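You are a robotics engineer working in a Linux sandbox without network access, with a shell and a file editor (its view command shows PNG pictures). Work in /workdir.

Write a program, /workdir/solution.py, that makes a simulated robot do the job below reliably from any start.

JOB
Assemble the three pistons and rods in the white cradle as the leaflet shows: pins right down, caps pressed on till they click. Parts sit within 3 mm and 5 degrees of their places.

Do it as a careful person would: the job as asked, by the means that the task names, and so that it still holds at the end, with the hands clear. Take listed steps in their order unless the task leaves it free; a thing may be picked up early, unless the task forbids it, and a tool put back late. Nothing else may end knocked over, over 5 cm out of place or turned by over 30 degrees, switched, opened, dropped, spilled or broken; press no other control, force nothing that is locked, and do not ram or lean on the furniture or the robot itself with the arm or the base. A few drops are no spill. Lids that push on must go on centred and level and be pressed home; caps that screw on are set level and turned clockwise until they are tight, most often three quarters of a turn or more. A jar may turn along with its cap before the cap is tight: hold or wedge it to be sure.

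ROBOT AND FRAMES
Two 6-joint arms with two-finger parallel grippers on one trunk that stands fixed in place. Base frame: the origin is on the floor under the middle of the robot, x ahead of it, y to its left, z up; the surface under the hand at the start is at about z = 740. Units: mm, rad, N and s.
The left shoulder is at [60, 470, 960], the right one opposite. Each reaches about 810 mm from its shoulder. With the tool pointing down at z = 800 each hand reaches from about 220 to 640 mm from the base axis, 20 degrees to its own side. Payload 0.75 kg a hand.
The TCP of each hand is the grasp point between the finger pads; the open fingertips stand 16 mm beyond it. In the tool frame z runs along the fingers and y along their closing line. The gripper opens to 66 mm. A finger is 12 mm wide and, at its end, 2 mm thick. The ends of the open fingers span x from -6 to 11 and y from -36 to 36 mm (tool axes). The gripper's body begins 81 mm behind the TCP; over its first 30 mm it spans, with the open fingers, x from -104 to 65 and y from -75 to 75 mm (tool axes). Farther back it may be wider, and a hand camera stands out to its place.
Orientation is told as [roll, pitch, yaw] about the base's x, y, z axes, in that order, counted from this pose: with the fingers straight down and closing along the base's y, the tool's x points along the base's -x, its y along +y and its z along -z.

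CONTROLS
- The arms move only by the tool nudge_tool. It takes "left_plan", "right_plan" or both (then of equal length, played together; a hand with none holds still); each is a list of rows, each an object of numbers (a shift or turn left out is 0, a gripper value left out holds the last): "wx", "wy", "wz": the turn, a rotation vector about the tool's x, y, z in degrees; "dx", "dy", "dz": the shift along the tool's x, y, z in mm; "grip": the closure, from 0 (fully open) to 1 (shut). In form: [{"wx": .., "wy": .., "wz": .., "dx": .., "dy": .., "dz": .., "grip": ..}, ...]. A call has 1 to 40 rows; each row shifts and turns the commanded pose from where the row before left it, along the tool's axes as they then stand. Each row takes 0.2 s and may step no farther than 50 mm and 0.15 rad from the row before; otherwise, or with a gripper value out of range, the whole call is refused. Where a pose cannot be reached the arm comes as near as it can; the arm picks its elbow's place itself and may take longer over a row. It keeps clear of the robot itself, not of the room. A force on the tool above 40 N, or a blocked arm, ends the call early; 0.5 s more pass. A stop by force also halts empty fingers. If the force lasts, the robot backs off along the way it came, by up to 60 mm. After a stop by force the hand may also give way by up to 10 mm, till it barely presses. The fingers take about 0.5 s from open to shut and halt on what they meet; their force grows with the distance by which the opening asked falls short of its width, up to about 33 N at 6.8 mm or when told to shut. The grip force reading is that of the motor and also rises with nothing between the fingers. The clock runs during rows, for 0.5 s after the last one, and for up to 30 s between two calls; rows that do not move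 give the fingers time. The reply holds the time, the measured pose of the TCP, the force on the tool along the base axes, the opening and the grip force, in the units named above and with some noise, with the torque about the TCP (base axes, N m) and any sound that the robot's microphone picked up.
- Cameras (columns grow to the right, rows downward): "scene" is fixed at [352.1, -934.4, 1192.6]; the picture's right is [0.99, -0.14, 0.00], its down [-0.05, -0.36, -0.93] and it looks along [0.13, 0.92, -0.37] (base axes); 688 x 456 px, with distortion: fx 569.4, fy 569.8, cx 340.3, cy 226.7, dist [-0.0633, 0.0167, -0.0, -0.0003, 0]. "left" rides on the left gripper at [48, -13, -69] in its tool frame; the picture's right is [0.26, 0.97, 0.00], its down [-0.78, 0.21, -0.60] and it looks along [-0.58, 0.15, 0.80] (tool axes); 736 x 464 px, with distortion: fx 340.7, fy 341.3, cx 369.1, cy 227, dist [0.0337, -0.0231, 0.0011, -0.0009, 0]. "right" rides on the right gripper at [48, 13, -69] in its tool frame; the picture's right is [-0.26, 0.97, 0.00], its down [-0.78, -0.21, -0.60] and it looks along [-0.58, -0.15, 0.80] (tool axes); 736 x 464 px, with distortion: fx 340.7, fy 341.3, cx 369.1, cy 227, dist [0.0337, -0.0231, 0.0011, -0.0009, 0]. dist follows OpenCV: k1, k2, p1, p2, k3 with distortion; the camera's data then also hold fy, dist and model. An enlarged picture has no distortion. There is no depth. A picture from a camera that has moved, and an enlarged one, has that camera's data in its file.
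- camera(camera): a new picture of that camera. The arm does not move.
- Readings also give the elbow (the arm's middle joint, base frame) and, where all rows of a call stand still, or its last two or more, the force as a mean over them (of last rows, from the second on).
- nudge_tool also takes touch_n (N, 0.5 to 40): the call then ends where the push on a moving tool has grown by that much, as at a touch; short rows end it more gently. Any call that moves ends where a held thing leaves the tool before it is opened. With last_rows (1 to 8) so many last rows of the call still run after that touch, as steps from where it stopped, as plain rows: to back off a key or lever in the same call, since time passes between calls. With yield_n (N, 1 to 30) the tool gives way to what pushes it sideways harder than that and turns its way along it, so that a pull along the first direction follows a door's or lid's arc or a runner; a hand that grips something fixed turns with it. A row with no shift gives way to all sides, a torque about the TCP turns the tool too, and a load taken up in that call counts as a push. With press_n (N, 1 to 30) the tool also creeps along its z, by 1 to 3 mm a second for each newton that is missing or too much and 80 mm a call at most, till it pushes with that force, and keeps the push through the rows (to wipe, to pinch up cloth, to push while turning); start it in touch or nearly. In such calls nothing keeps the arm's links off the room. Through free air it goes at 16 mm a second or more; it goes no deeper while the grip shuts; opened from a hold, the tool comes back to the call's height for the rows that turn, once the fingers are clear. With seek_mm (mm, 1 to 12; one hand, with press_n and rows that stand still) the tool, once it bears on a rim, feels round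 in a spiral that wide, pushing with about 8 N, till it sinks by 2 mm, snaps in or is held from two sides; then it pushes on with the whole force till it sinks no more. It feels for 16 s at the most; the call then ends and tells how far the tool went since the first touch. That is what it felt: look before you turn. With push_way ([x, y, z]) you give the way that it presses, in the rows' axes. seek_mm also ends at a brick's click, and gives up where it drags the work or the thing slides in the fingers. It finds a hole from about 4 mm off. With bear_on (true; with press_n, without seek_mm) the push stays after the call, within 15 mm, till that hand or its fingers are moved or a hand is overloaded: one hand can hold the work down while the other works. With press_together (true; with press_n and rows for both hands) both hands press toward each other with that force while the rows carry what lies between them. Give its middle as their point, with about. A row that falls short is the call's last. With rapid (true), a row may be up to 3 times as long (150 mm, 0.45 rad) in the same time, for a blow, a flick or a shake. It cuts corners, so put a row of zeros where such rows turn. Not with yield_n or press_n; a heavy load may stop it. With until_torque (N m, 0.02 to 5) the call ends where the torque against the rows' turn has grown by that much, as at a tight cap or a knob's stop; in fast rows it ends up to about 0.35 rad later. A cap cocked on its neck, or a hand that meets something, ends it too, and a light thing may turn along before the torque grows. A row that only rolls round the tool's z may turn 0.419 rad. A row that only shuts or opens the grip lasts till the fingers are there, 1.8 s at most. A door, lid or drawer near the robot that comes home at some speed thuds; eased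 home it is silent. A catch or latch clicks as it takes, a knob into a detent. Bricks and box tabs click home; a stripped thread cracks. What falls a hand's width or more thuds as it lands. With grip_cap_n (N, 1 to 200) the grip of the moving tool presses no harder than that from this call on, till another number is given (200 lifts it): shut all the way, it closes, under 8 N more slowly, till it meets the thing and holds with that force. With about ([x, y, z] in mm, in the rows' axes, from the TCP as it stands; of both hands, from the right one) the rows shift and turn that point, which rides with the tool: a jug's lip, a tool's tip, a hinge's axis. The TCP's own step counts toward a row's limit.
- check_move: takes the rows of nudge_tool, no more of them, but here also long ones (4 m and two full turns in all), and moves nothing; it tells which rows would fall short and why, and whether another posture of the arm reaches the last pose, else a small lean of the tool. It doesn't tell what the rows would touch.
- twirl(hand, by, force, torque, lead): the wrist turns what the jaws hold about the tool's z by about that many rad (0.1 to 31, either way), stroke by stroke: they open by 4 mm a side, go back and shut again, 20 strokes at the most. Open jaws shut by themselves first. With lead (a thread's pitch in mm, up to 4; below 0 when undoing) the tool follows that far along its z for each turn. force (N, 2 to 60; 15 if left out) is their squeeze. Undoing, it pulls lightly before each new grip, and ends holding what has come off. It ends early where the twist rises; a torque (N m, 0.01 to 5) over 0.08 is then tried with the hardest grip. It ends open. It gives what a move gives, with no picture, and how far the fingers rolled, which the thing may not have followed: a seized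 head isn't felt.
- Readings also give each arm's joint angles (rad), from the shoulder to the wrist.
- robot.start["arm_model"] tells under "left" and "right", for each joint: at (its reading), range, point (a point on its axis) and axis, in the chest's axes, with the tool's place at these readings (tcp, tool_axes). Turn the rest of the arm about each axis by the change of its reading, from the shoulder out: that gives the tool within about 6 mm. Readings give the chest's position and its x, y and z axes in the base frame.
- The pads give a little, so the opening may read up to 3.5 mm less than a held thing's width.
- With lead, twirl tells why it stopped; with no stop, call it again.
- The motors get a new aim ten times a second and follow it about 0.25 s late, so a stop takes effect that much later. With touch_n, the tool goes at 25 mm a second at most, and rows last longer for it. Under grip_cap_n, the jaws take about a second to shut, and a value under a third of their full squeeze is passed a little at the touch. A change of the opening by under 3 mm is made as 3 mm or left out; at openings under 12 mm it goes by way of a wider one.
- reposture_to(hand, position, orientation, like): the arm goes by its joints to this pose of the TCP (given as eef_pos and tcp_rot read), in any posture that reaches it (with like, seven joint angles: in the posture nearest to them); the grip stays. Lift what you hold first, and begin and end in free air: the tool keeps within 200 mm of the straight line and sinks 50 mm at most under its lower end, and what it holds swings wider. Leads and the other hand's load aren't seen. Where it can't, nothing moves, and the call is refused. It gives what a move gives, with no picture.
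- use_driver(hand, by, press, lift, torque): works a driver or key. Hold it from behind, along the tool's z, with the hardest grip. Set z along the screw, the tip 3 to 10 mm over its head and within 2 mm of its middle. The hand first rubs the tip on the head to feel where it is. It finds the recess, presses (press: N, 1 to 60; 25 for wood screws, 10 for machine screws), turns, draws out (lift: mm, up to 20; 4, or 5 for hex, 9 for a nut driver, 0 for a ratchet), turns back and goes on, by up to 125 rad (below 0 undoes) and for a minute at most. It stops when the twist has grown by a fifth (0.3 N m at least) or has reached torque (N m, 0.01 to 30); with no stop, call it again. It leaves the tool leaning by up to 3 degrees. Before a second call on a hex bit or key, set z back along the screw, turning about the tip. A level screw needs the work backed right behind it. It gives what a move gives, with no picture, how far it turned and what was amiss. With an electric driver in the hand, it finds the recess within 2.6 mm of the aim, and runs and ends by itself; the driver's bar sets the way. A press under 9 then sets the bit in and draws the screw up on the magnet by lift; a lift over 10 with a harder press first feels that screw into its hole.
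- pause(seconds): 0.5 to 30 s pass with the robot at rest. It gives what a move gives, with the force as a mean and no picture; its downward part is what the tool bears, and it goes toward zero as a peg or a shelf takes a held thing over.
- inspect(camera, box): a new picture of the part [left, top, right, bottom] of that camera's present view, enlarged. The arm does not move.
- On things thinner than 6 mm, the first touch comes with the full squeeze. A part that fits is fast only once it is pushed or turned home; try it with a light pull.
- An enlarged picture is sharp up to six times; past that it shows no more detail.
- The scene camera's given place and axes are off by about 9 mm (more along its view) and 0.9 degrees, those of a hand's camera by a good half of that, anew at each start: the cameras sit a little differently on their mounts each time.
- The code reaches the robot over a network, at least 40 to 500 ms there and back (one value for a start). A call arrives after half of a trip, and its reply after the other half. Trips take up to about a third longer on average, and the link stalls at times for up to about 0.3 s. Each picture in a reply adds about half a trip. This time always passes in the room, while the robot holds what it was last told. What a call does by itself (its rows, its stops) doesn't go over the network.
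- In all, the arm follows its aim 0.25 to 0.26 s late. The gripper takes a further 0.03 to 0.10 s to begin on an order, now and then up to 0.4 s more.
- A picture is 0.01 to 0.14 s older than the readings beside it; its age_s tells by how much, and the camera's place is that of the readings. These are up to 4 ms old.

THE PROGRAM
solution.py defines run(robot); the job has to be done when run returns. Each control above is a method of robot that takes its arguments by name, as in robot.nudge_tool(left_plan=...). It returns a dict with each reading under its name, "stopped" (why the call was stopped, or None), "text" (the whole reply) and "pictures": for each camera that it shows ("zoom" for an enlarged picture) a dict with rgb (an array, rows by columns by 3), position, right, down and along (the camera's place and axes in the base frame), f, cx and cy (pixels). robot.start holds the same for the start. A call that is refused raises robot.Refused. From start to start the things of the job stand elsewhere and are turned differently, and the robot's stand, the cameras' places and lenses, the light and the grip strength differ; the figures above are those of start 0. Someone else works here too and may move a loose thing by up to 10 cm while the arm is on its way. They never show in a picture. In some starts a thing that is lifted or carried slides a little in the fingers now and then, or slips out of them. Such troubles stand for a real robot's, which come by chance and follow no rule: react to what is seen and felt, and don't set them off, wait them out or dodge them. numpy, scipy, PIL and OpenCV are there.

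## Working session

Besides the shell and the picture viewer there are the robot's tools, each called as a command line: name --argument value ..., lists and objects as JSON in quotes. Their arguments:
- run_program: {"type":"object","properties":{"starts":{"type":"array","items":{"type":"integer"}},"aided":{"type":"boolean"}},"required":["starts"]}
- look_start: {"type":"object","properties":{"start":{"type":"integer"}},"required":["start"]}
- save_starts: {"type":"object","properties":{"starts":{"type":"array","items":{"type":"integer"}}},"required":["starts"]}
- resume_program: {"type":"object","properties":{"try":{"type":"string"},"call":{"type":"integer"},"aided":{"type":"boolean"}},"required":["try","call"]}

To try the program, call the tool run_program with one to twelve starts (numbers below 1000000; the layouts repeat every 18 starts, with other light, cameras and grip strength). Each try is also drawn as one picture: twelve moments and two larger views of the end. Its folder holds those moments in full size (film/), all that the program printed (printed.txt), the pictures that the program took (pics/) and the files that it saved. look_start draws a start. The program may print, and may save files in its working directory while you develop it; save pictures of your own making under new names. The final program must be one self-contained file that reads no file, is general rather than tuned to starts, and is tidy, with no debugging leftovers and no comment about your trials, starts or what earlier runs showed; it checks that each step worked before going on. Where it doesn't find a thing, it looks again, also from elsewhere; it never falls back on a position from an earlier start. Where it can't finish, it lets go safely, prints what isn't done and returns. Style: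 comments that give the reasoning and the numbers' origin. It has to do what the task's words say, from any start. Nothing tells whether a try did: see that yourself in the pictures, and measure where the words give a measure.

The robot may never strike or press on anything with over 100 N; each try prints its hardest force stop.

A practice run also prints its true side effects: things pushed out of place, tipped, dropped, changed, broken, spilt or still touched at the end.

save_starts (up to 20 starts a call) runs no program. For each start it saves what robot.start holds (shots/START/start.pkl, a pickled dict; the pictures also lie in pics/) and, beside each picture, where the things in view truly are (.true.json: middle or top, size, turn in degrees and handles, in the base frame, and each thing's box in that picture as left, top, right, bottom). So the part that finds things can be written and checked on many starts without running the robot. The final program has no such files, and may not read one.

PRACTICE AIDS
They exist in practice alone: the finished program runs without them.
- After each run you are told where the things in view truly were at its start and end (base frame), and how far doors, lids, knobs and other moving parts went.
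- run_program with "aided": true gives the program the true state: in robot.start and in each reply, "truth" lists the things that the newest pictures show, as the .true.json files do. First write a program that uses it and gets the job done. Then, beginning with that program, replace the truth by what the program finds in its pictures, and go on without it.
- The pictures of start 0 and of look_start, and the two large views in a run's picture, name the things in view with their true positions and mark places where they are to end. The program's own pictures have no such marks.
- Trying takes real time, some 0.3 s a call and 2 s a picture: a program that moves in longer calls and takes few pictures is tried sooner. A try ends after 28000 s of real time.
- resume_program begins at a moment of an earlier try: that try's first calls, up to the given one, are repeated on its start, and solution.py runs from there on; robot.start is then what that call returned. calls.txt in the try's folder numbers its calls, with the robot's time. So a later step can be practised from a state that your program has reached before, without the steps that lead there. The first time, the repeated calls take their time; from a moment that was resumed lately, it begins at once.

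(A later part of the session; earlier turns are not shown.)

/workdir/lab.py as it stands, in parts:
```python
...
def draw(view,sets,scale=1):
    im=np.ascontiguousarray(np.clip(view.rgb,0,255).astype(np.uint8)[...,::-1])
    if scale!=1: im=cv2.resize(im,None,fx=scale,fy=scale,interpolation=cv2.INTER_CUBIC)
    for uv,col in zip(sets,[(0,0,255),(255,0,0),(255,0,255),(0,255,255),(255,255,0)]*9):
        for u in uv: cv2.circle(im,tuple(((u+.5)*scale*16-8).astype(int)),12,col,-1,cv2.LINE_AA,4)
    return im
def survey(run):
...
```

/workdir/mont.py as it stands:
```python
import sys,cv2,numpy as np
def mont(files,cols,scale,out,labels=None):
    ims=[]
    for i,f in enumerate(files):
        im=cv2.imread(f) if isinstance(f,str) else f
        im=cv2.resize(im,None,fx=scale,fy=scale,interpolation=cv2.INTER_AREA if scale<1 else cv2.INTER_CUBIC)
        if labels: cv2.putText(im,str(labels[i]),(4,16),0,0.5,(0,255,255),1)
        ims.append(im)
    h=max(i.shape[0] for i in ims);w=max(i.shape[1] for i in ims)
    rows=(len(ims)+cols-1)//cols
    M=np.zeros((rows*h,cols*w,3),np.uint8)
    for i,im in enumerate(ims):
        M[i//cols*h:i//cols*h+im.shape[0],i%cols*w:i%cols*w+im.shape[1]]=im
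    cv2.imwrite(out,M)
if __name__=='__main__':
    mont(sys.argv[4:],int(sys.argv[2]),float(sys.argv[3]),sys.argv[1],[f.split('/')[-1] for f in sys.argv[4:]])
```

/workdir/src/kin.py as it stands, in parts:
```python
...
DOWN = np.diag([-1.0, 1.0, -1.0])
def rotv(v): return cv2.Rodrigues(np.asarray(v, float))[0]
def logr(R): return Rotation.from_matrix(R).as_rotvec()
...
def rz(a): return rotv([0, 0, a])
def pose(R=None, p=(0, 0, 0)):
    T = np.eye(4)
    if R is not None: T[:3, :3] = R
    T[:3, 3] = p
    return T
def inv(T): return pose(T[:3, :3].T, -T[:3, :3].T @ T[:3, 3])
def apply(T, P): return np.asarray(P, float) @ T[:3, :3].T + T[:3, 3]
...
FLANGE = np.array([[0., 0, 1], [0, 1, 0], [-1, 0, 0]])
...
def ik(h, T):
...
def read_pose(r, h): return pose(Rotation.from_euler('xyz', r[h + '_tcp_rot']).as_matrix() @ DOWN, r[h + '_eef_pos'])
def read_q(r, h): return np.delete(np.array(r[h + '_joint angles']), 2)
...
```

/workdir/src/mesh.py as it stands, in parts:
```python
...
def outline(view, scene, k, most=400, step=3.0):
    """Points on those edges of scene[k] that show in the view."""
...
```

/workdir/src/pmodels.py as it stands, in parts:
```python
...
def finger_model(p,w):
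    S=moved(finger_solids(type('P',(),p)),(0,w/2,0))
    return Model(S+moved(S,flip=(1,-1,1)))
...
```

View /workdir/viz/m1.png

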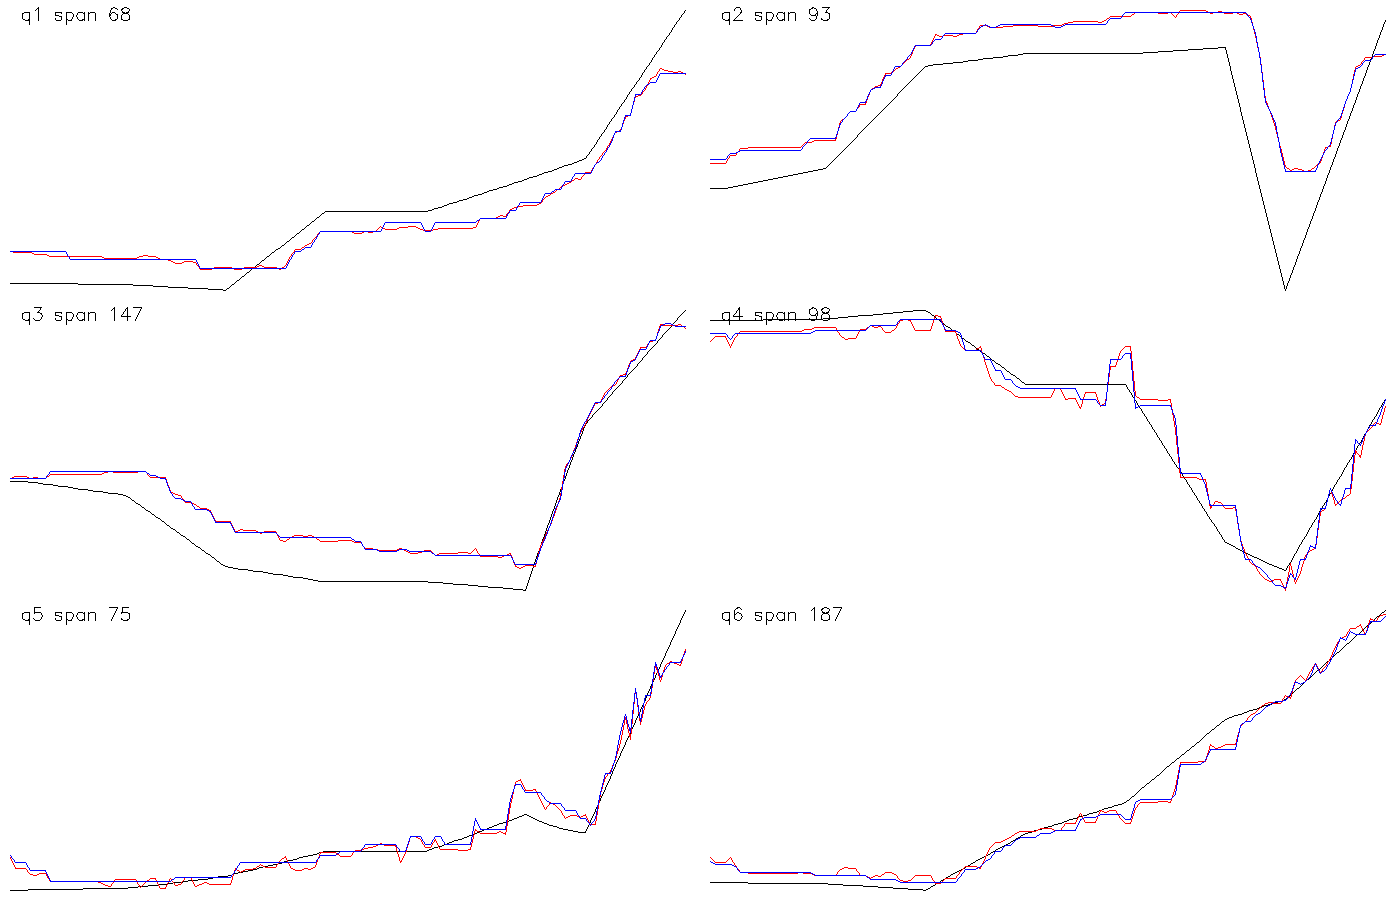

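```bash
cd /workdir && cat > t11.py <<'EOF'
exec(open('src/kin.py').read())
np.set_printoptions(precision=2,suppress=True,linewidth=170)
D=[]
for run,sl in (('010_start0',slice(3,47)),('012_start0',slice(3,None)),('009_start0',slice(3,None))):
    for e in pickle.load(open(f'runs/{run}/log.pkl','rb'))[sl]:
        if e['name'] in('nudge_tool','reposture_to') and 'left_plan' not in e['args']: D.append((e['cmd']['right'],read_pose(e['last'],'right')))
h='right'
res=np.array([ik(h,a)-ik(h,c) for c,a in D])*1000
def test(name,f):
    P=np.array([ik(h,f(c))-ik(h,c) for c,a in D])*1000
    print(name,[ (round(np.corrcoef(P[:,j],res[:,j])[0,1],2)) for j in range(6)],P.std(0),res.std(0))
for st in (.005,.01,.02):
    rd=lambda v:np.round(v/st)*st
    test(f'euler{st}',lambda T:pose(Rotation.from_euler('xyz',rd(Rotation.from_matrix(T[:3,:3]@DOWN).as_euler('xyz'))).as_matrix()@DOWN,T[:3,3]))
    test(f'quat{st}',lambda T:pose(Rotation.from_quat(rd(Rotation.from_matrix(T[:3,:3]).as_quat())).as_matrix(),T[:3,3]))
    test(f'rv{st}',lambda T:pose(rotv(rd(logr(T[:3,:3]))),T[:3,3]))
test('pos',lambda T:pose(T[:3,:3],np.round(T[:3,3])))
EOF
python3 t11.py
```

```text
euler0.005 [np.float64(0.14), np.float64(-0.05), np.float64(0.0), np.float64(0.17), np.float64(-0.11), np.float64(0.28)] [0.45 0.4  1.05 2.96 1.54 3.45] [ 5.17 10.56  7.48  5.42  4.09  7.39]
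quat0.005 [np.float64(0.17), np.float64(0.05), np.float64(0.06), np.float64(0.09), np.float64(-0.02), np.float64(-0.0)] [1.03 1.35 3.82 7.45 5.65 6.56] [ 5.17 10.56  7.48  5.42  4.09  7.39]
rv0.005 [np.float64(0.29), np.float64(0.03), np.float64(0.06), np.float64(0.29), np.float64(0.02), np.float64(0.39)] [0.4  0.69 1.72 3.09 2.29 3.58] [ 5.17 10.56  7.48  5.42  4.09  7.39]
euler0.01 [np.float64(-0.08), np.float64(0.03), np.float64(-0.1), np.float64(-0.01), np.float64(0.08), np.float64(-0.12)] [1.08 0.71 2.01 6.86 2.92 7.63] [ 5.17 10.56  7.48  5.42  4.09  7.39]
quat0.01 [np.float64(0.22), np.float64(0.12), np.float64(0.06), np.float64(0.03), np.float64(-0.15), np.float64(0.01)] [ 1.95  1.89  4.96 11.37  7.22 11.37] [ 5.17 10.56  7.48  5.42  4.09  7.39]
rv0.01 [np.float64(-0.41), np.float64(0.13), np.float64(0.02), np.float64(-0.16), np.float64(0.04), np.float64(-0.24)] [1.07 1.06 2.73 7.28 3.89 7.9 ] [ 5.17 10.56  7.48  5.42  4.09  7.39]
euler0.02 [np.float64(0.13), np.float64(0.0), np.float64(0.04), np.float64(0.22), np.float64(-0.07), np.float64(0.28)] [ 2.09  2.76  6.49 13.53  8.64 15.7 ] [ 5.17 10.56  7.48  5.42  4.09  7.39]
quat0.02 [np.float64(-0.01), np.float64(-0.15), np.float64(-0.2), np.float64(-0.12), np.float64(0.09), np.float64(-0.11)] [ 2.74  5.51 13.54 18.61 18.55 21.2 ] [ 5.17 10.56  7.48  5.42  4.09  7.39]
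rv0.02 [np.float64(0.39), np.float64(0.17), np.float64(0.15), np.float64(0.32), np.float64(0.01), np.float64(0.38)] [ 2.03  2.58  7.48 16.63 10.76 17.4 ] [ 5.17 10.56  7.48  5.42  4.09  7.39]
pos [np.float64(-0.12), np.float64(-0.02), np.float64(-0.26), np.float64(0.12), np.float64(-0.07), np.float64(0.09)] [0.52 0.94 1.87 0.67 1.11 0.97] [ 5.17 10.56  7.48  5.42  4.09  7.39]
```

```bash
cd /workdir && cat > t11.py <<'EOF'
exec(open('src/kin.py').read())
np.set_printoptions(precision=1,suppress=True,linewidth=170)
L=pickle.load(open('runs/012_start0/log.pkl','rb'))[3:]
h='right'; C0=L[0]['cmd'][h]; q0=ik(h,C0)
for e in L[44:104:1]:
    A=read_pose(e['last'],h); C=e['cmd'][h]
    print(e['n'],(ik(h,C)-q0)[3:]*1000,(read_q(e['last'],h)-q0)*1000,e['last'][h+'_joint angles'][2],(A[:3,3]-C0[:3,3])@C0[:3,:3],logr(C0[:3,:3].T@A[:3,:3])*1000)
print(L[60]['r']['text'])
EOF
python3 t11.py
```

```text
48 [ 2.4  4.  -2.9] [  3.7  47.7 -21.7   0.4   3.4   0. ] 0.0 [14.6  2.3 17.7] [ 1.5 28.  -3.2]
49 [ 1.1  4.3 -1. ] [  3.7  49.7 -26.7   0.4   5.4   0. ] 0.0 [14.4  2.3 18.4] [ 0.5 30.  -3.1]
50 [-0.3  4.7  0.9] [  3.7  49.7 -26.7   0.4   7.4   0. ] 0.0 [14.6  2.2 18.3] [ 0.5 30.  -3.1]
51 [-1.6  5.   2.8] [  3.7  51.7 -26.7  -3.6   7.4   0. ] 0.0 [14.5  2.1 18.3] [ 2.6 30.  -5.5]
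52 [-2.9  5.3  4.7] [  3.7  51.7 -26.7  -3.6   7.4   0. ] 0.0 [14.5  2.1 18.3] [ 2.6 30.  -5.5]
53 [-4.2  5.6  6.5] [  3.7  51.7 -26.7  -3.6   7.4   0. ] 0.0 [14.5  2.1 18.3] [ 2.6 30.  -5.5]
54 [-5.5  5.9  8.4] [  3.7  51.7 -26.7  -4.6   7.4   4. ] 0.0 [14.4  2.  18.4] [ 4.6 30.  -5.6]
55 [-6.8  6.3 10.3] [  3.7  51.7 -26.7 -10.6   7.4   9. ] 0.0 [14.6  1.5 18.6] [ 5.5 30.  -3.2]
56 [-8.1  6.6 12.2] [  3.7  51.7 -26.7 -10.6   7.4   9. ] 0.0 [14.7  1.5 18.6] [ 5.5 30.  -3.2]
57 [-9.4  6.9 14.1] [  3.7  51.7 -26.7 -10.6   7.4   9. ] 0.0 [14.7  1.5 18.6] [ 5.5 30.  -3.2]
58 [-10.7   7.3  15.9] [  3.7  53.7 -29.7 -10.6   7.4  11. ] 0.0 [14.2  1.4 19.2] [ 5.5 30.  -3.2]
59 [-12.    7.6  17.8] [  3.7  54.7 -29.7 -13.6   7.4  14. ] 0.0 [14.1  1.4 19.1] [ 7.7 30.  -1.7]
60 [-13.3   7.9  19.7] [  5.7  53.7 -29.7 -13.6   7.4  16. ] 0.0 [14.2  2.6 19. ] [ 7.7 28.  -1.7]
61 [-14.6   8.3  21.5] [  7.7  53.7 -29.7 -17.6   7.4  21. ] 0.0 [14.5  3.3 19. ] [ 7.7 28.  -1.7]
62 [-15.8   8.6  23.4] [  7.7  54.7 -29.7 -17.6   7.4  21. ] 0.0 [14.5  3.3 19. ] [ 7.7 28.  -1.7]
63 [-17.1   9.   25.3] [  8.7  54.7 -29.7 -20.6   7.4  25. ] 0.0 [14.5  3.9 19.1] [ 7.7 28.  -1.7]
64 [-18.4   9.3  27.1] [  8.7  54.7 -29.7 -20.6   7.4  25. ] 0.0 [14.6  4.1 19.1] [ 7.7 28.  -1.7]
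65 [-19.7   9.7  29. ] [ 10.7  54.7 -29.7 -22.6   7.4  28. ] 0.0 [14.5  4.9 19. ] [ 7.7 28.  -1.7]
66 [-20.9  10.   30.8] [ 12.7  54.7 -29.7 -23.6   9.4  30. ] 0.0 [14.6  5.7 18.9] [ 7.7 30.  -1.7]
67 [-22.2  10.4  32.7] [ 12.7  54.7 -29.7 -23.6   9.4  30. ] 0.0 [14.6  5.7 18.9] [ 7.7 30.  -1.7]
68 [-22.2  10.4  33.7] [ 12.7  54.7 -29.7 -23.6   9.4  30. ] 0.0 [14.6  5.7 18.9] [ 7.7 30.  -1.7]
69 [-22.2  10.4  34.8] [ 12.7  54.7 -29.7 -23.6   9.4  30. ] 0.0 [14.6  5.7 18.9] [ 7.7 30.  -1.7]
70 [-22.2  10.4  35.8] [ 12.7  54.7 -29.7 -23.6  10.4  33. ] 0.0 [14.4  5.7 18.8] [ 7.6 29.   0.7]
71 [-22.2  10.4  36.9] [ 12.7  54.7 -29.7 -23.6  10.4  33. ] 0.0 [14.4  5.7 18.8] [ 7.6 29.   0.7]
72 [-22.2  10.4  37.9] [ 12.7  54.7 -29.7 -23.6  10.4  33. ] 0.0 [14.4  5.7 18.8] [ 7.6 29.   0.7]
73 [-22.2  10.4  38.9] [ 12.7  53.7 -31.7 -23.6  10.4  35. ] 0.0 [14.3  5.7 18.7] [ 6.9 30.   2.2]
74 [-22.2  10.4  40. ] [ 12.7  53.7 -31.7 -23.6  10.4  35. ] 0.0 [14.3  5.7 18.7] [ 6.9 30.   2.2]
75 [-22.2  10.4  41. ] [ 12.7  54.7 -35.7 -23.6  12.4  35. ] 0.0 [13.4  5.7 18.7] [ 8.2 28.   3.8]
76 [-22.2  10.4  42.1] [ 12.7  54.7 -35.7 -23.6  12.4  35. ] 0.0 [13.3  5.6 18.7] [ 8.2 28.   3.8]
77 [-22.2  10.4  43.1] [ 12.7  54.7 -35.7 -23.6  12.4  35. ] 0.0 [13.3  5.7 18.8] [ 8.2 28.   3.8]
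78 [-22.2  10.4  44.2] [ 12.7  54.7 -36.7 -27.6  12.4  42. ] 0.0 [13.2  6.2 18.7] [ 9.1 28.   6.1]
79 [-22.2  10.4  45.2] [ 14.7  54.7 -36.7 -27.6  12.4  44. ] 0.0 [13.1  6.1 18.7] [ 7.1 28.   6.2]
80 [-22.2  10.4  46.3] [ 14.7  54.7 -36.7 -27.6  12.4  44. ] 0.0 [13.1  6.1 18.7] [ 7.1 28.   6.2]
81 [-22.2  10.4  47.3] [ 14.7  54.7 -36.7 -27.6  12.4  44. ] 0.0 [13.1  6.1 18.7] [ 7.1 28.   6.2]
82 [-22.2  10.4  48.4] [ 14.7  54.7 -35.7 -29.6  10.4  46. ] 0.0 [12.7  6.4 18.8] [ 7.6 24.   9.3]
83 [-22.2  10.4  49.4] [ 14.7  54.7 -35.7 -29.6  10.4  46. ] 0.0 [13.   6.3 18.9] [ 7.6 26.   9.3]
84 [-22.2  10.4  50.5] [ 14.7  56.7 -36.7 -13.6  14.4  46. ] 0.0 [14.2  7.3 19.3] [ 3.7 31.8 21.9]
85 [-22.2  10.4  51.5] [ 14.7  56.7 -36.7 -13.6  14.4  46. ] 0.0 [14.2  7.3 19.3] [ 3.7 31.8 21.9]
86 [-22.2  10.4  52.6] [ 14.7  56.7 -36.7 -13.6  14.4  46. ] 0.0 [14.2  7.3 19.3] [ 1.7 31.8 22. ]
87 [-22.2  10.4  53.6] [ 12.7  58.7 -36.7 -11.6  12.4  42. ] 0.0 [14.2  7.5 19.4] [ 0.4 30.8 20.4]
88 [-25.   10.9  56.4] [ 12.7  58.7 -36.7 -11.6  12.4  42. ] 0.0 [14.2  7.5 19.4] [ 0.4 30.8 20.4]
89 [-27.9  11.3  59.3] [ 14.7  58.7 -38.7 -30.6  14.4  54. ] 0.0 [13.8  6.1 19.6] [ 8.  30.  14.8]
90 [-30.7  11.8  62.1] [ 14.7  58.7 -38.7 -29.6  14.4  56. ] 0.0 [13.6  6.2 19.8] [ 7.9 27.9 17.1]
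91 [-33.5  12.3  64.9] [ 14.7  58.7 -38.7 -29.6  12.4  56. ] 0.0 [13.6  6.2 19.8] [ 7.9 27.9 17.1]
92 [-36.3  12.8  67.7] [ 14.7  58.7 -38.7 -29.6  12.4  56. ] 0.0 [13.6  6.2 19.8] [ 7.9 27.9 17.1]
93 [-39.1  13.2  70.5] [ 14.7  58.7 -38.7 -29.6  12.4  56. ] 0.0 [13.6  6.2 19.8] [ 7.9 27.9 17.1]
94 [-41.9  13.7  73.3] [ 14.7  58.7 -38.7 -29.6  12.4  56. ] 0.0 [13.7  6.2 19.7] [ 7.9 27.9 17.1]
95 [-44.7  14.2  76.1] [ 14.7  58.7 -38.7 -29.6  12.4  56. ] 0.0 [13.7  6.2 19.7] [ 7.9 27.9 17.1]
96 [-47.4  14.7  78.9] [ 14.7  58.7 -38.7 -29.6  12.4  56. ] 0.0 [13.6  6.2 19.8] [ 7.9 27.9 17.1]
97 [-50.2  15.2  81.7] [ 14.7  58.7 -38.7 -34.6  19.4  59. ] 0.0 [15.   5.1 19.4] [13.9 33.  17.1]
98 [-53.   15.7  84.5] [ 15.7  58.7 -38.7 -53.6  16.4  79. ] 0.0 [13.6  5.3 19.8] [18.9 28.  17. ]
99 [-55.7  16.2  87.2] [ 15.7  58.7 -38.7 -53.6  16.4  79. ] 0.0 [13.6  5.3 19.8] [18.9 28.  17. ]
100 [-58.5  16.7  90. ] [ 15.7  58.7 -38.7 -53.6  16.4  79. ] 0.0 [13.6  5.3 19.8] [18.9 28.  17. ]
101 [-61.2  17.3  92.8] [ 15.7  58.7 -38.7 -53.6  16.4  79. ] 0.0 [13.6  5.3 19.8] [18.9 28.  17. ]
102 [-64.   17.8  95.5] [ 15.7  58.7 -38.7 -53.6  16.4  79. ] 0.0 [13.6  5.7 19.8] [18.9 28.  17. ]
103 [-66.7  18.3  98.2] [ 15.7  58.7 -38.7 -57.6  16.4  82. ] 0.0 [13.8  5.5 19.8] [18.9 28.  17. ]
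104 [-69.4  18.8 101. ] [ 17.7  58.7 -38.7 -64.6  24.4  89. ] 0.0 [15.1  5.3 19.4] [24.5 34.1 17.7]
105 [-72.2  19.4 103.7] [ 17.7  58.7 -43.7 -64.6  28.4  89. ] 0.0 [13.4  5.7 18.7] [24.5 34.1 17.7]
106 [-74.9  19.9 106.4] [ 19.7  58.7 -43.7 -64.6  28.4  89. ] 0.0 [13.2  5.8 18.7] [24.5 34.1 17.7]
107 [-77.6  20.4 109.1] [ 19.7  58.7 -43.7 -64.6  26.4  89. ] 0.0 [13.1  5.9 18.6] [24.5 32.1 17.7]
t: 57.0
left_eef_pos: [349.2, 449.4, 993.9]
left_tcp_rot: [-0.009, 0.023, -0.496]
left_ft_force: [6.1, -1.8, 1.1]
left_torque: [0.0, 0.08, 0.05]
left_gripper_width: 66.0
left_grip_force: 0.0
left_joint angles: [0.072, -0.183, 0.0, 1.998, -0.002, 1.351, -0.426]
left_elbow: [63.9, 470.0, 1265.8]
right_eef_pos: [558.6, -56.0, 836.0]
right_tcp_rot: [-0.009, -0.672, 0.602]
right_ft_force: [-4.1, -5.8, 1.6]
right_torque: [-0.03, 0.03, 0.08]
right_gripper_width: 66.0
right_grip_force: 0.1
right_joint angles: [0.717, 0.799, 0.0, 1.236, -0.185, 0.447, 0.257]
right_elbow: [253.0, -301.0, 1126.9]
right joints allow a turn about the tool's z of: [2.793, -3.316]
chest position: [-0.2, 0.0, 959.9]
chest axes: [[1.0, 0.0, 0.0], [0.0, 1.0, 0.0], [0.0, 0.0, 1.0]]
```

```bash
cd /workdir && cat > t11.py <<'EOF'
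exec(open('src/kin.py').read())
np.set_printoptions(precision=1,suppress=True,linewidth=170)
L=pickle.load(open('runs/012_start0/log.pkl','rb'))[3:]
h='right'
for e in L[62:104:2]+L[116:]:
    C=e['cmd'][h]; eu=Rotation.from_matrix(C[:3,:3]@DOWN).as_euler('xyz')*1000
    print(e['n'],eu,np.array(e['last'][h+'_tcp_rot'])*1000,np.array(e['last'][h+'_tcp_rot'])*1000-eu, np.array(e['last'][h+'_eef_pos'])-C[:3,3])
EOF
python3 t11.py; tail -3 runs/012_start0/calls.txt; sed -n 85,87p runs/012_start0/calls.txt
```

```text
66 [   0. -700.  600.] [  -9. -670.  602.] [-9. 30.  2.] [ -3.4  -6.9 -14.6]
68 [   0.9 -700.   598.6] [  -9. -670.  602.] [-9.9 30.   3.4] [ -3.1  -7.3 -14.6]
70 [   2.6 -700.   595.9] [  -7. -671.  599.] [-9.6 29.   3.1] [ -3.   -7.3 -14.4]
72 [   4.4 -700.   593.2] [  -7. -671.  599.] [-11.4  29.    5.8] [ -3.   -7.3 -14.4]
74 [   6.2 -700.   590.4] [  -5. -670.  597.] [-11.2  30.    6.6] [ -3.   -7.3 -14.3]
76 [   7.9 -700.   587.7] [  -5. -672.  595.] [-12.9  28.    7.3] [ -2.3  -6.9 -13.7]
78 [   9.7 -699.9  584.9] [  -4. -672.  592.] [-13.7  27.9   7.1] [ -2.6  -6.4 -13.6]
80 [  11.5 -699.9  582.2] [  -2. -672.  592.] [-13.5  27.9   9.8] [ -2.5  -6.4 -13.6]
82 [  13.2 -699.9  579.5] [   0. -676.  588.] [-13.2  23.9   8.5] [ -2.3  -6.  -13.3]
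84 [  15.  -699.9  576.7] [  14. -668.  572.] [-1.  31.9 -4.7] [ -3.5  -5.7 -14.7]
86 [  16.8 -699.8  574. ] [  16. -668.  572.] [-0.8 31.8 -2. ] [ -3.5  -5.7 -14.7]
88 [  16.6 -699.8  572.6] [  16. -669.  574.] [-0.6 30.8  1.4] [ -3.6  -5.5 -14.8]
90 [  14.5 -699.8  572.6] [   6. -672.  578.] [-8.5 27.8  5.4] [ -2.3  -6.2 -14.7]
92 [  12.4 -699.8  572.6] [   6. -672.  578.] [-6.4 27.8  5.4] [ -2.3  -6.2 -14.7]
94 [  10.3 -699.8  572.6] [   6. -672.  578.] [-4.3 27.8  5.4] [ -2.4  -6.2 -14.7]
96 [   8.2 -699.8  572.6] [   6. -672.  578.] [-2.2 27.8  5.4] [ -2.3  -6.2 -14.7]
98 [   6.1 -699.8  572.6] [  -5. -672.  578.] [-11.1  27.8   5.4] [ -1.8  -6.9 -14.7]
100 [   4.  -699.8  572.6] [  -5. -672.  578.] [-9.  27.8  5.4] [ -1.8  -6.9 -14.7]
102 [   1.9 -699.8  572.6] [  -5. -672.  578.] [-6.9 27.8  5.4] [ -2.   -6.6 -14.7]
104 [  -0.2 -699.8  572.6] [ -10. -666.  577.] [-9.8 33.8  4.4] [ -2.9  -7.7 -15.3]
106 [  -2.3 -699.8  572.6] [ -10. -666.  577.] [-7.7 33.8  4.4] [ -2.4  -6.7 -13.6]
120 [  -0.  -689.2  568.1] [ -10. -652.  571.] [-10.   37.2   2.9] [ -1.3  -5.6 -23.6]
121 [   3.1 -678.5  563.6] [ -10. -648.  567.] [-13.1  30.5   3.4] [ -0.5  -5.8 -21.1]
122 [   6.1 -667.8  559.2] [  -6. -639.  560.] [-12.1  28.8   0.8] [ -0.4  -5.6 -17.9]
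123 [   8.9 -657.1  554.9] [  -5. -630.  560.] [-13.9  27.1   5.1] [ -0.5  -5.9 -15.5]
124 [  11.6 -646.4  550.7] [   0. -625.  553.] [-11.6  21.4   2.3] [ -0.   -5.4 -12.6]
125 [  14.1 -635.7  546.6] [   3. -619.  548.] [-11.1  16.7   1.4] [  0.4  -4.7 -10. ]
126 [  16.5 -625.   542.6] [   9. -607.  543.] [-7.5 18.   0.4] [ 0.1 -5.1 -8.8]
127 [  18.8 -614.2  538.6] [   9. -595.  541.] [-9.8 19.2  2.4] [-0.2 -4.7 -8.6]
128 [  20.9 -603.5  534.7] [  20. -592.  529.] [-0.9 11.5 -5.7] [ 0.3 -4.1 -6.6]
129 [  22.8 -592.8  530.9] [  12. -571.  531.] [-10.8  21.8   0.1] [-1.3 -5.  -9.1]
130 [  24.7 -582.   527.1] [  19. -573.  524.] [-5.7  9.  -3.1] [ 0.4 -4.3 -6.6]
131 [  26.4 -571.3  523.4] [  17. -562.  524.] [-9.4  9.3  0.6] [ 1.  -4.5 -6.5]
132 [  28.  -560.5  519.8] [  19. -553.  520.] [-9.   7.5  0.2] [ 0.8 -3.9 -6.1]
133 [  29.4 -549.8  516.2] [  28. -534.  506.] [ -1.4  15.8 -10.2] [ 0.1 -4.5 -7.8]
134 [  30.8 -539.   512.7] [  26. -529.  509.] [-4.8 10.  -3.7] [ 0.2 -4.6 -6.9]
135 [  32.  -528.2  509.2] [  28. -522.  508.] [-4.   6.2 -1.2] [ 1.7 -4.5 -4.4]
136 [  33.1 -517.5  505.7] [  35. -520.  494.] [  1.9  -2.5 -11.7] [ 4.  -4.  -0.6]
137 [  34.1 -506.7  502.3] [  36. -520.  494.] [  1.9 -13.3  -8.3] [ 6.5 -3.3  3.4]
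138 [  35.  -496.   498.9] [  38. -520.  490.] [  3.  -24.   -8.9] [ 9.  -2.6  7.4]
139 [  35.7 -485.2  495.6] [  43. -516.  482.] [  7.3 -30.8 -13.6] [11.3 -1.9 11.3]
137 117.1 s reposture_to
138 117.9 s reposture_to
139 118.7 s reposture_to
85 74.3 s nudge_tool
86 75.2 s nudge_tool
87 76.0 s nudge_tool
```

```bash
cd /workdir && cat > t11.py <<'EOF'
exec(open('src/kin.py').read())
np.set_printoptions(precision=2,suppress=True,linewidth=170)
C=[];A=[]
for run,sl in (('010_start0',slice(3,47)),('012_start0',slice(3,-5))):
    for e in pickle.load(open(f'runs/{run}/log.pkl','rb'))[sl]: C.append(e['cmd']['right']); A.append(read_pose(e['last'],'right'))
C=np.array(C);A=np.array(A); Rc=Rotation.from_matrix(C[:,:3,:3]); D=Rotation.from_matrix(DOWN)
err=lambda R:np.diff((Rc.inv()*R).as_rotvec(),axis=0)[:,[0,2]]
E=err(Rotation.from_matrix(A[:,:3,:3])); ok=np.abs(E).max(1)<0.03
reps={}
for nm,post in (('raw',Rotation.identity()),('down',D),('fl',Rotation.from_matrix(FLANGE.T))):
    R=Rc*post
    for s in ('xyz','zyx','zxy','ZYZ'): reps[nm+s]=(R.as_euler(s),lambda v,s=s,post=post:Rotation.from_euler(s,v)*post.inv())
    reps[nm+'q']=(R.as_quat(),lambda v,post=post:Rotation.from_quat(v)*post.inv())
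    reps[nm+'rv']=(R.as_rotvec(),lambda v,post=post:Rotation.from_rotvec(v)*post.inv())
    reps[nm+'m']=(R.as_matrix(),lambda v,post=post:Rotation.from_matrix(v)*post.inv())
out=[]
for k,(v,f) in reps.items():
    for st in np.r_[np.arange(.002,.021,.0005),1/256,1/128,1/127,1/255,2/255,np.radians([.25,.5,1])]:
        P=err(f(np.round(v/st)*st)); out.append((round(float(np.corrcoef(P[ok].ravel(),E[ok].ravel())[0,1]),2),k,round(float(st),4)))
print(sorted(out)[::-1][:8])
EOF
python3 t11.py
```

```text
[(0.33, 'downzyx', 0.015), (0.23, 'downzyx', 0.0205), (0.22, 'rawq', 0.0045), (0.22, 'downrv', 0.0078), (0.22, 'downq', 0.0045), (0.22, 'downZYZ', 0.016), (0.22, 'downZYZ', 0.015), (0.21, 'flxyz', 0.0085)]
```

```bash
cd /workdir
cat > t12.py <<'EOF'
from lab import *
vs=survey('runs/008_start0'); print({k:round(v,1) for k,v in FGP.items()})
print([(v.n,v.cam,v.e['last'][v.cam+'_gripper_width'],v.rgb.shape[1],round(v.f)) for v in vs])
Ts=pickle.load(open('fg.pkl','rb'))[1]
ims=[]
for v in vs:
    if v.cam!='right' or v.f>400: continue
    w=max(v.e['last'][v.cam+'_gripper_width'],0.01)
    o=outline(v,[(finger_model(FGP,w),Ts[1])],0,900); v.rgb=255*(v.rgb/255)**0.55
    ims.append(draw(v,[o['uv']]))
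mont(ims[:6],3,0.85,'viz/m1.png')
EOF
python3 t12.py; P=runs/008_start0/pics; ls $P | grep png | tr '\n' ' '
```

```text
{'tipz': np.float64(15.6), 'xa': np.float64(9.1), 'xb': np.float64(-0.7), 'x1': np.float64(18.0), 'z1': np.float64(-27.3), 'x2': np.float64(20.1), 'z2': np.float64(-37.8), 'x2b': np.float64(27.4), 'z2b': np.float64(-45.6), 'x2c': np.float64(29.1), 'z2c': np.float64(-50.9), 'x3': 20, 'z3': -54, 'x4': np.float64(-21.9), 'z4': np.float64(-43.9), 'x5': -24, 'z5': np.float64(-52.0), 'xv': np.float64(2.4), 'zv': np.float64(2.5), 'x6': np.float64(8.3), 'z6': np.float64(-28.7), 'x7': np.float64(11.5), 'z7': np.float64(-44.9), 'x8': np.float64(-12.1), 'z8': np.float64(-43.7), 't0': np.float64(2.2), 'ts': np.float64(41.6), 'tm': np.float64(24.8), 'y0': np.float64(0.0), 'toe': np.float64(9.8)}
000_left.png 000_right.png 000_scene.png 006_zoom.png 007_zoom.png 010_zoom.png 011_zoom.png 014_zoom.png 015_zoom.png 023_zoom.png 026_zoom.png 030_zoom.png 033_zoom.png 037_zoom.png 040_zoom.png 043_zoom.png 047_zoom.png 050_zoom.png 054_zoom.png Traceback (most recent call last):
  File "/workdir/t12.py", line 3, in <module>
    print([(v.n,v.cam,v.e['last'][v.cam+'_gripper_width'],v.rgb.shape[1],round(v.f)) for v in vs])
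                      ~~~~~~~~~~~^^^^^^^^^^^^^^^^^^^^^^^^
KeyError: 'scene_gripper_width'
```

View /workdir/viz/m1.png

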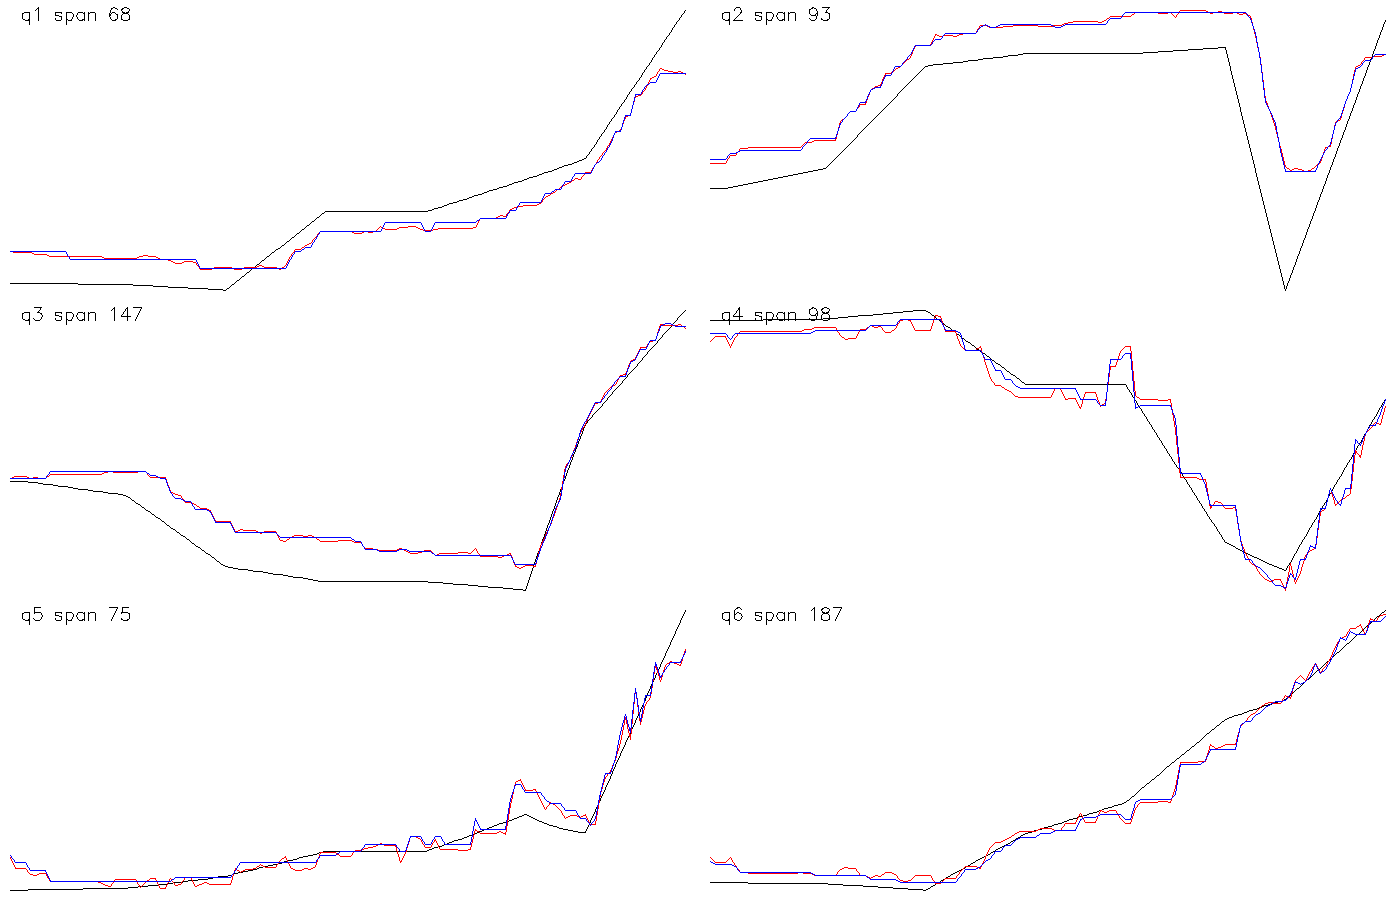

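```bash
cd /workdir && sed -i '/^print(\[(v.n/d' t12.py && python3 t12.py >/dev/null; P=runs/008_start0/pics; python3 - <<'EOF'
import cv2,numpy as np
from mont import mont
a=cv2.imread('viz/m1.png')
ims=[(255*(cv2.imread(f'runs/008_start0/pics/{n:03d}_zoom.png')/255)**0.55).astype(np.uint8) for n in (6,10,14)]
mont(ims,3,0.9,'viz/m2.png'); b=cv2.imread('viz/m2.png'); w=min(a.shape[1],b.shape[1])
cv2.imwrite('viz/m1.png',np.r_[a[:,:w],b[:,:w]])
EOF
```

```text
(no output)
```

View /workdir/viz/m1.png

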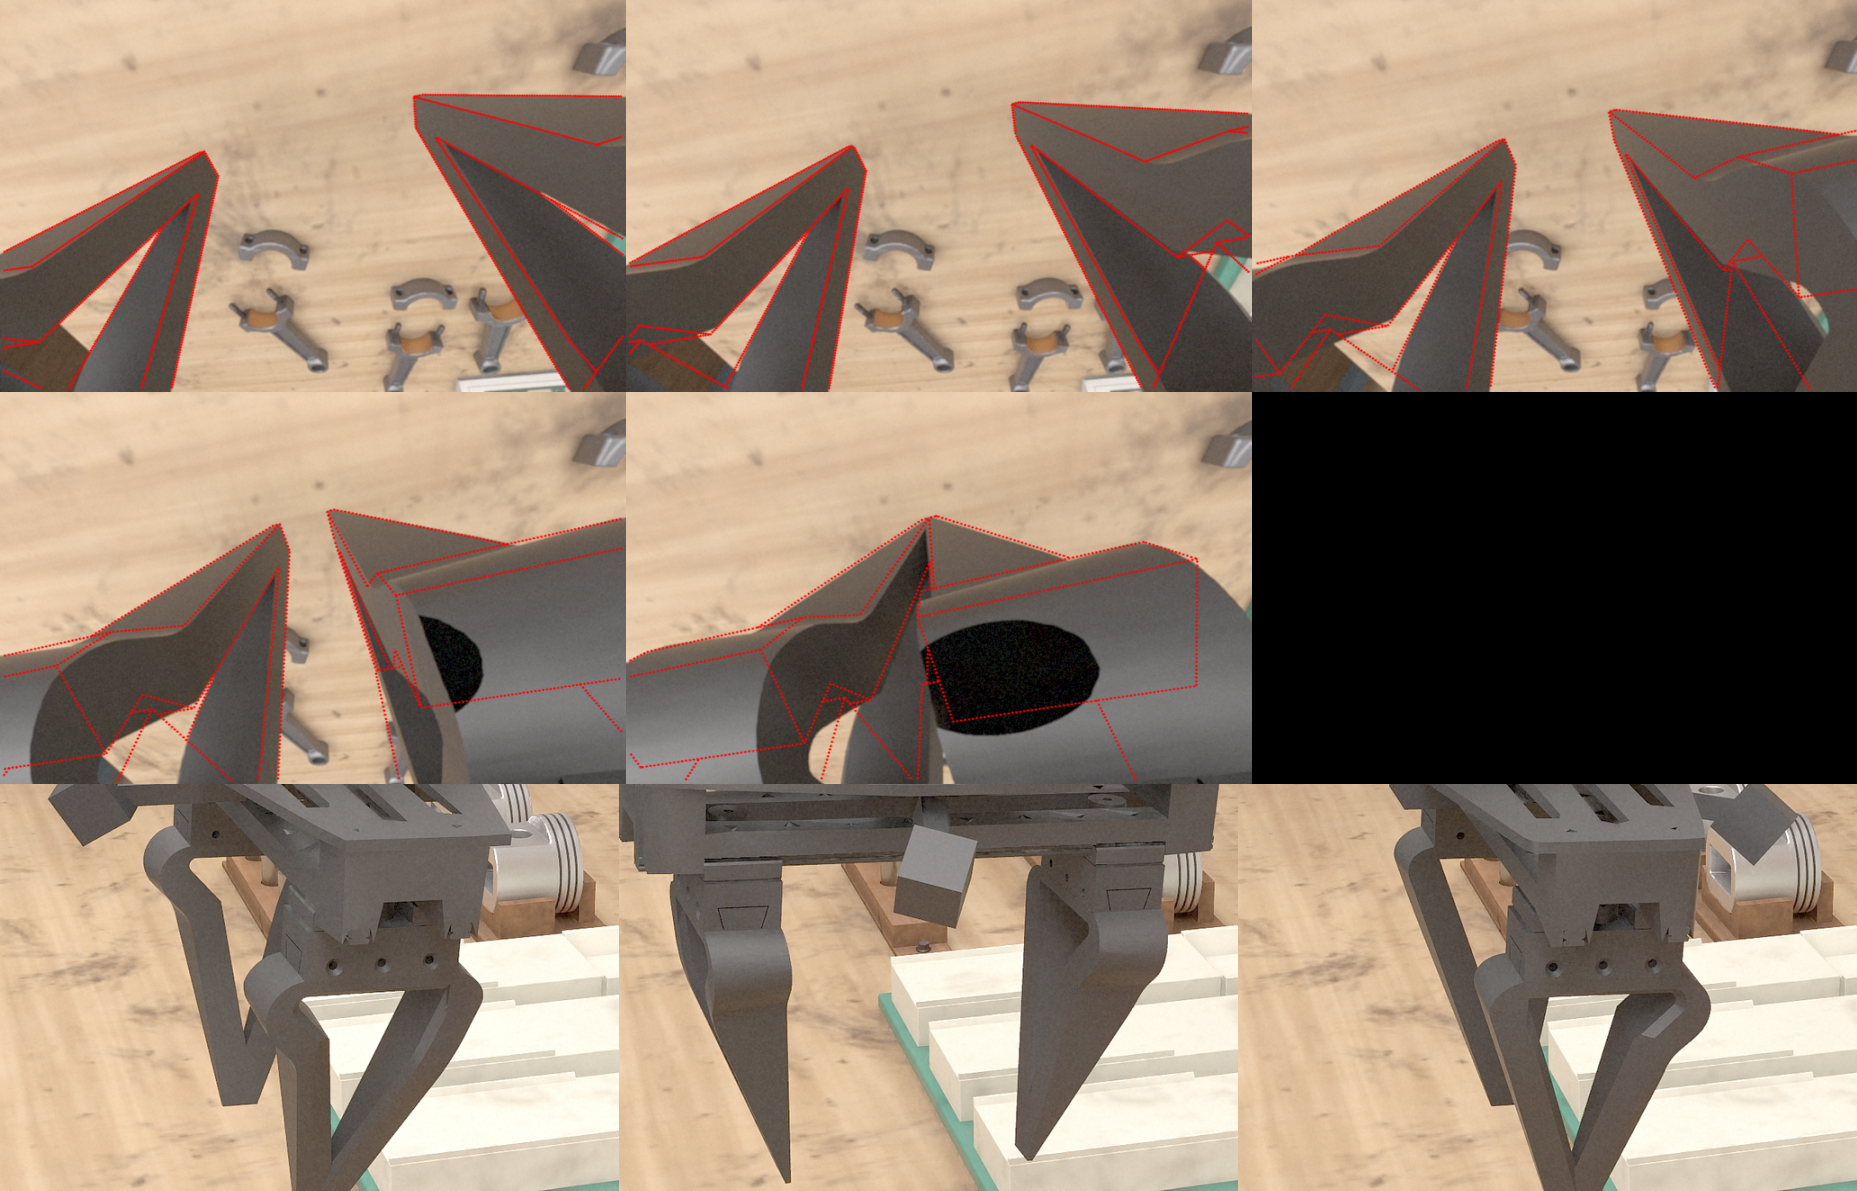

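```bash
cd /workdir && python3 - <<'EOF'
import json,glob,numpy as np,pickle
exec(open('src/kin.py').read())
np.set_printoptions(precision=1,suppress=True,linewidth=170)
for s in range(18):
    T={}
    for f in glob.glob(f'shots/{s}/pics/*.true.json'):
        for t in json.load(open(f))['things']: T[t['name'],tuple(t.get('centre',t.get('top',[0])))]=t
    P=np.array(sorted([k[1] for k in T if k[0]=='piston'],key=lambda p:-p[1]))
    d=P[0]-P[2]; a=np.arctan2(-d[0],d[1]); W=pose(rz(a),[*P[1][:2],740])@pose(None,[-8,-298,0])
    print(s,W[:2,3],round(np.degrees(a),1),[(k[0],apply(inv(W),k[1]).round().tolist(),t['size'],t['yaw'],t['tilt']) for k,t in T.items() if k[0] not in('piston','gudgeon pin','connecting rod','big-end cap')], [apply(inv(W),k[1])[:2].round().tolist() for k in T if k[0]=='gudgeon pin'])
st=pickle.load(open('shots/0/start.pkl','rb')); print(st['arm_model']['left']['joints'] if 'joints' in st['arm_model']['left'] else st['arm_model']['left']); print({k:v for k,v in st['pictures']['left'].items() if k!='rgb'})
EOF
cat runs/008_start0/pics/023_zoom.json
```

```text
0 [610.4  35.2] 7.0 [] [[-127.0, 327.0], [-126.0, 278.0], [-126.0, 231.0]]
1 [609.6 -37.1] 1.3 [] [[-126.0, 326.0], [-126.0, 278.0], [-126.0, 230.0]]
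2 [610.6 -36.1] 2.2 [] [[-126.0, 327.0], [-127.0, 279.0], [-127.0, 231.0]]
3 [602.1 -14.7] 4.4 [] [[-125.0, 326.0], [-126.0, 278.0], [-126.0, 230.0]]
4 [617.8 -13.6] 4.8 [] [[-126.0, 326.0], [-126.0, 278.0], [-126.0, 230.0]]
5 [602.7 -27.1] 2.2 [] [[-126.0, 326.0], [-126.0, 278.0], [-126.0, 230.0]]
6 [609.5  14.8] 6.1 [] [[-126.0, 326.0], [-126.0, 278.0], [-126.0, 230.0]]
7 [601.3  -2.7] 4.5 [] [[-125.0, 326.0], [-126.0, 278.0], [-126.0, 231.0]]
8 [613.9 -26. ] 2.9 [] [[-126.0, 326.0], [-126.0, 278.0], [-126.0, 230.0]]
9 [601.1  15. ] 6.4 [] [[-126.0, 326.0], [-126.0, 278.0], [-125.0, 230.0]]
10 [607.2  15.6] 5.4 [] [[-126.0, 326.0], [-127.0, 278.0], [-126.0, 229.0]]
11 [614.7 -42.9] -0.6 [] [[-126.0, 327.0], [-126.0, 279.0], [-126.0, 231.0]]
12 [608.8  20.4] 4.8 [] [[-125.0, 325.0], [-125.0, 278.0], [-125.0, 230.0]]
13 [612.6 -22.1] 1.3 [] [[-126.0, 326.0], [-126.0, 278.0], [-126.0, 230.0]]
14 [606.9  -7.6] 4.8 [] [[-125.0, 325.0], [-125.0, 278.0], [-125.0, 230.0]]
15 [598.5 -16. ] 3.2 [] [[-127.0, 327.0], [-126.0, 278.0], [-126.0, 230.0]]
16 [614.3 -26.1] 0.6 [] [[-126.0, 325.0], [-126.0, 277.0], [-126.0, 229.0]]
17 [600. -39.] -0.0 [] [[-126.0, 326.0], [-126.0, 278.0], [-126.0, 230.0]]
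{'at': [0.21049, 0.10681, 0.0, 1.62769, -0.0007, 1.42873, 0.20839], 'range': [[-3.05433, 3.05433], [-1.81514, 1.22173], [0.0, 0.0], [0.03491, 3.10669], [-3.05433, 3.05433], [-1.8326, 2.19911], [-3.05433, 3.05433]], 'point': [[60.0, 470.0, -48.0], [60.0, 470.0, 0.0], [60.0, 470.0, 0.0], [149.2, 450.9, 291.9], [342.1, 409.7, 259.3], [438.6, 389.1, 243.0], [436.4, 389.6, 138.3]], 'axis': [[0.0, 0.0, -1.0], [0.209, 0.9779, 0.0], [0.0, 0.0, 0.0], [0.209, 0.9779, 0.0], [-0.9648, 0.2062, 0.163], [0.2091, 0.9779, 0.0006], [0.0211, -0.0052, 0.9998]], 'slides': [False, False, False, False, False, False, False], 'tcp': [434.5, 390.1, 43.3], 'tool_axes': [[-0.9998, 0.0014, 0.0203], [0.0015, 1.0, 0.0051], [-0.0203, 0.0052, -0.9998]]}
{'position': array([ 388.1,  377.2, 1073. ]), 'right': array([-0.3,  1. ,  0. ]), 'down': array([0.8, 0.2, 0.6]), 'along': array([ 0.6,  0.2, -0.8]), 'f': 340.7, 'cx': 369.1, 'cy': 227.0, 'fy': 341.3, 'dist': array([ 0., -0.,  0., -0.,  0.]), 'model': 'radial', 'age_s': 0.048}
{"position": [250.8, 303.3, 898.6], "right": [0.0377, 0.9993, 0.0031], "down": [0.8065, -0.0322, 0.5904], "along": [0.5901, -0.0198, -0.8071], "f": 335.8, "cx": 367.7, "cy": 226.2, "age_s": 0.019}
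```

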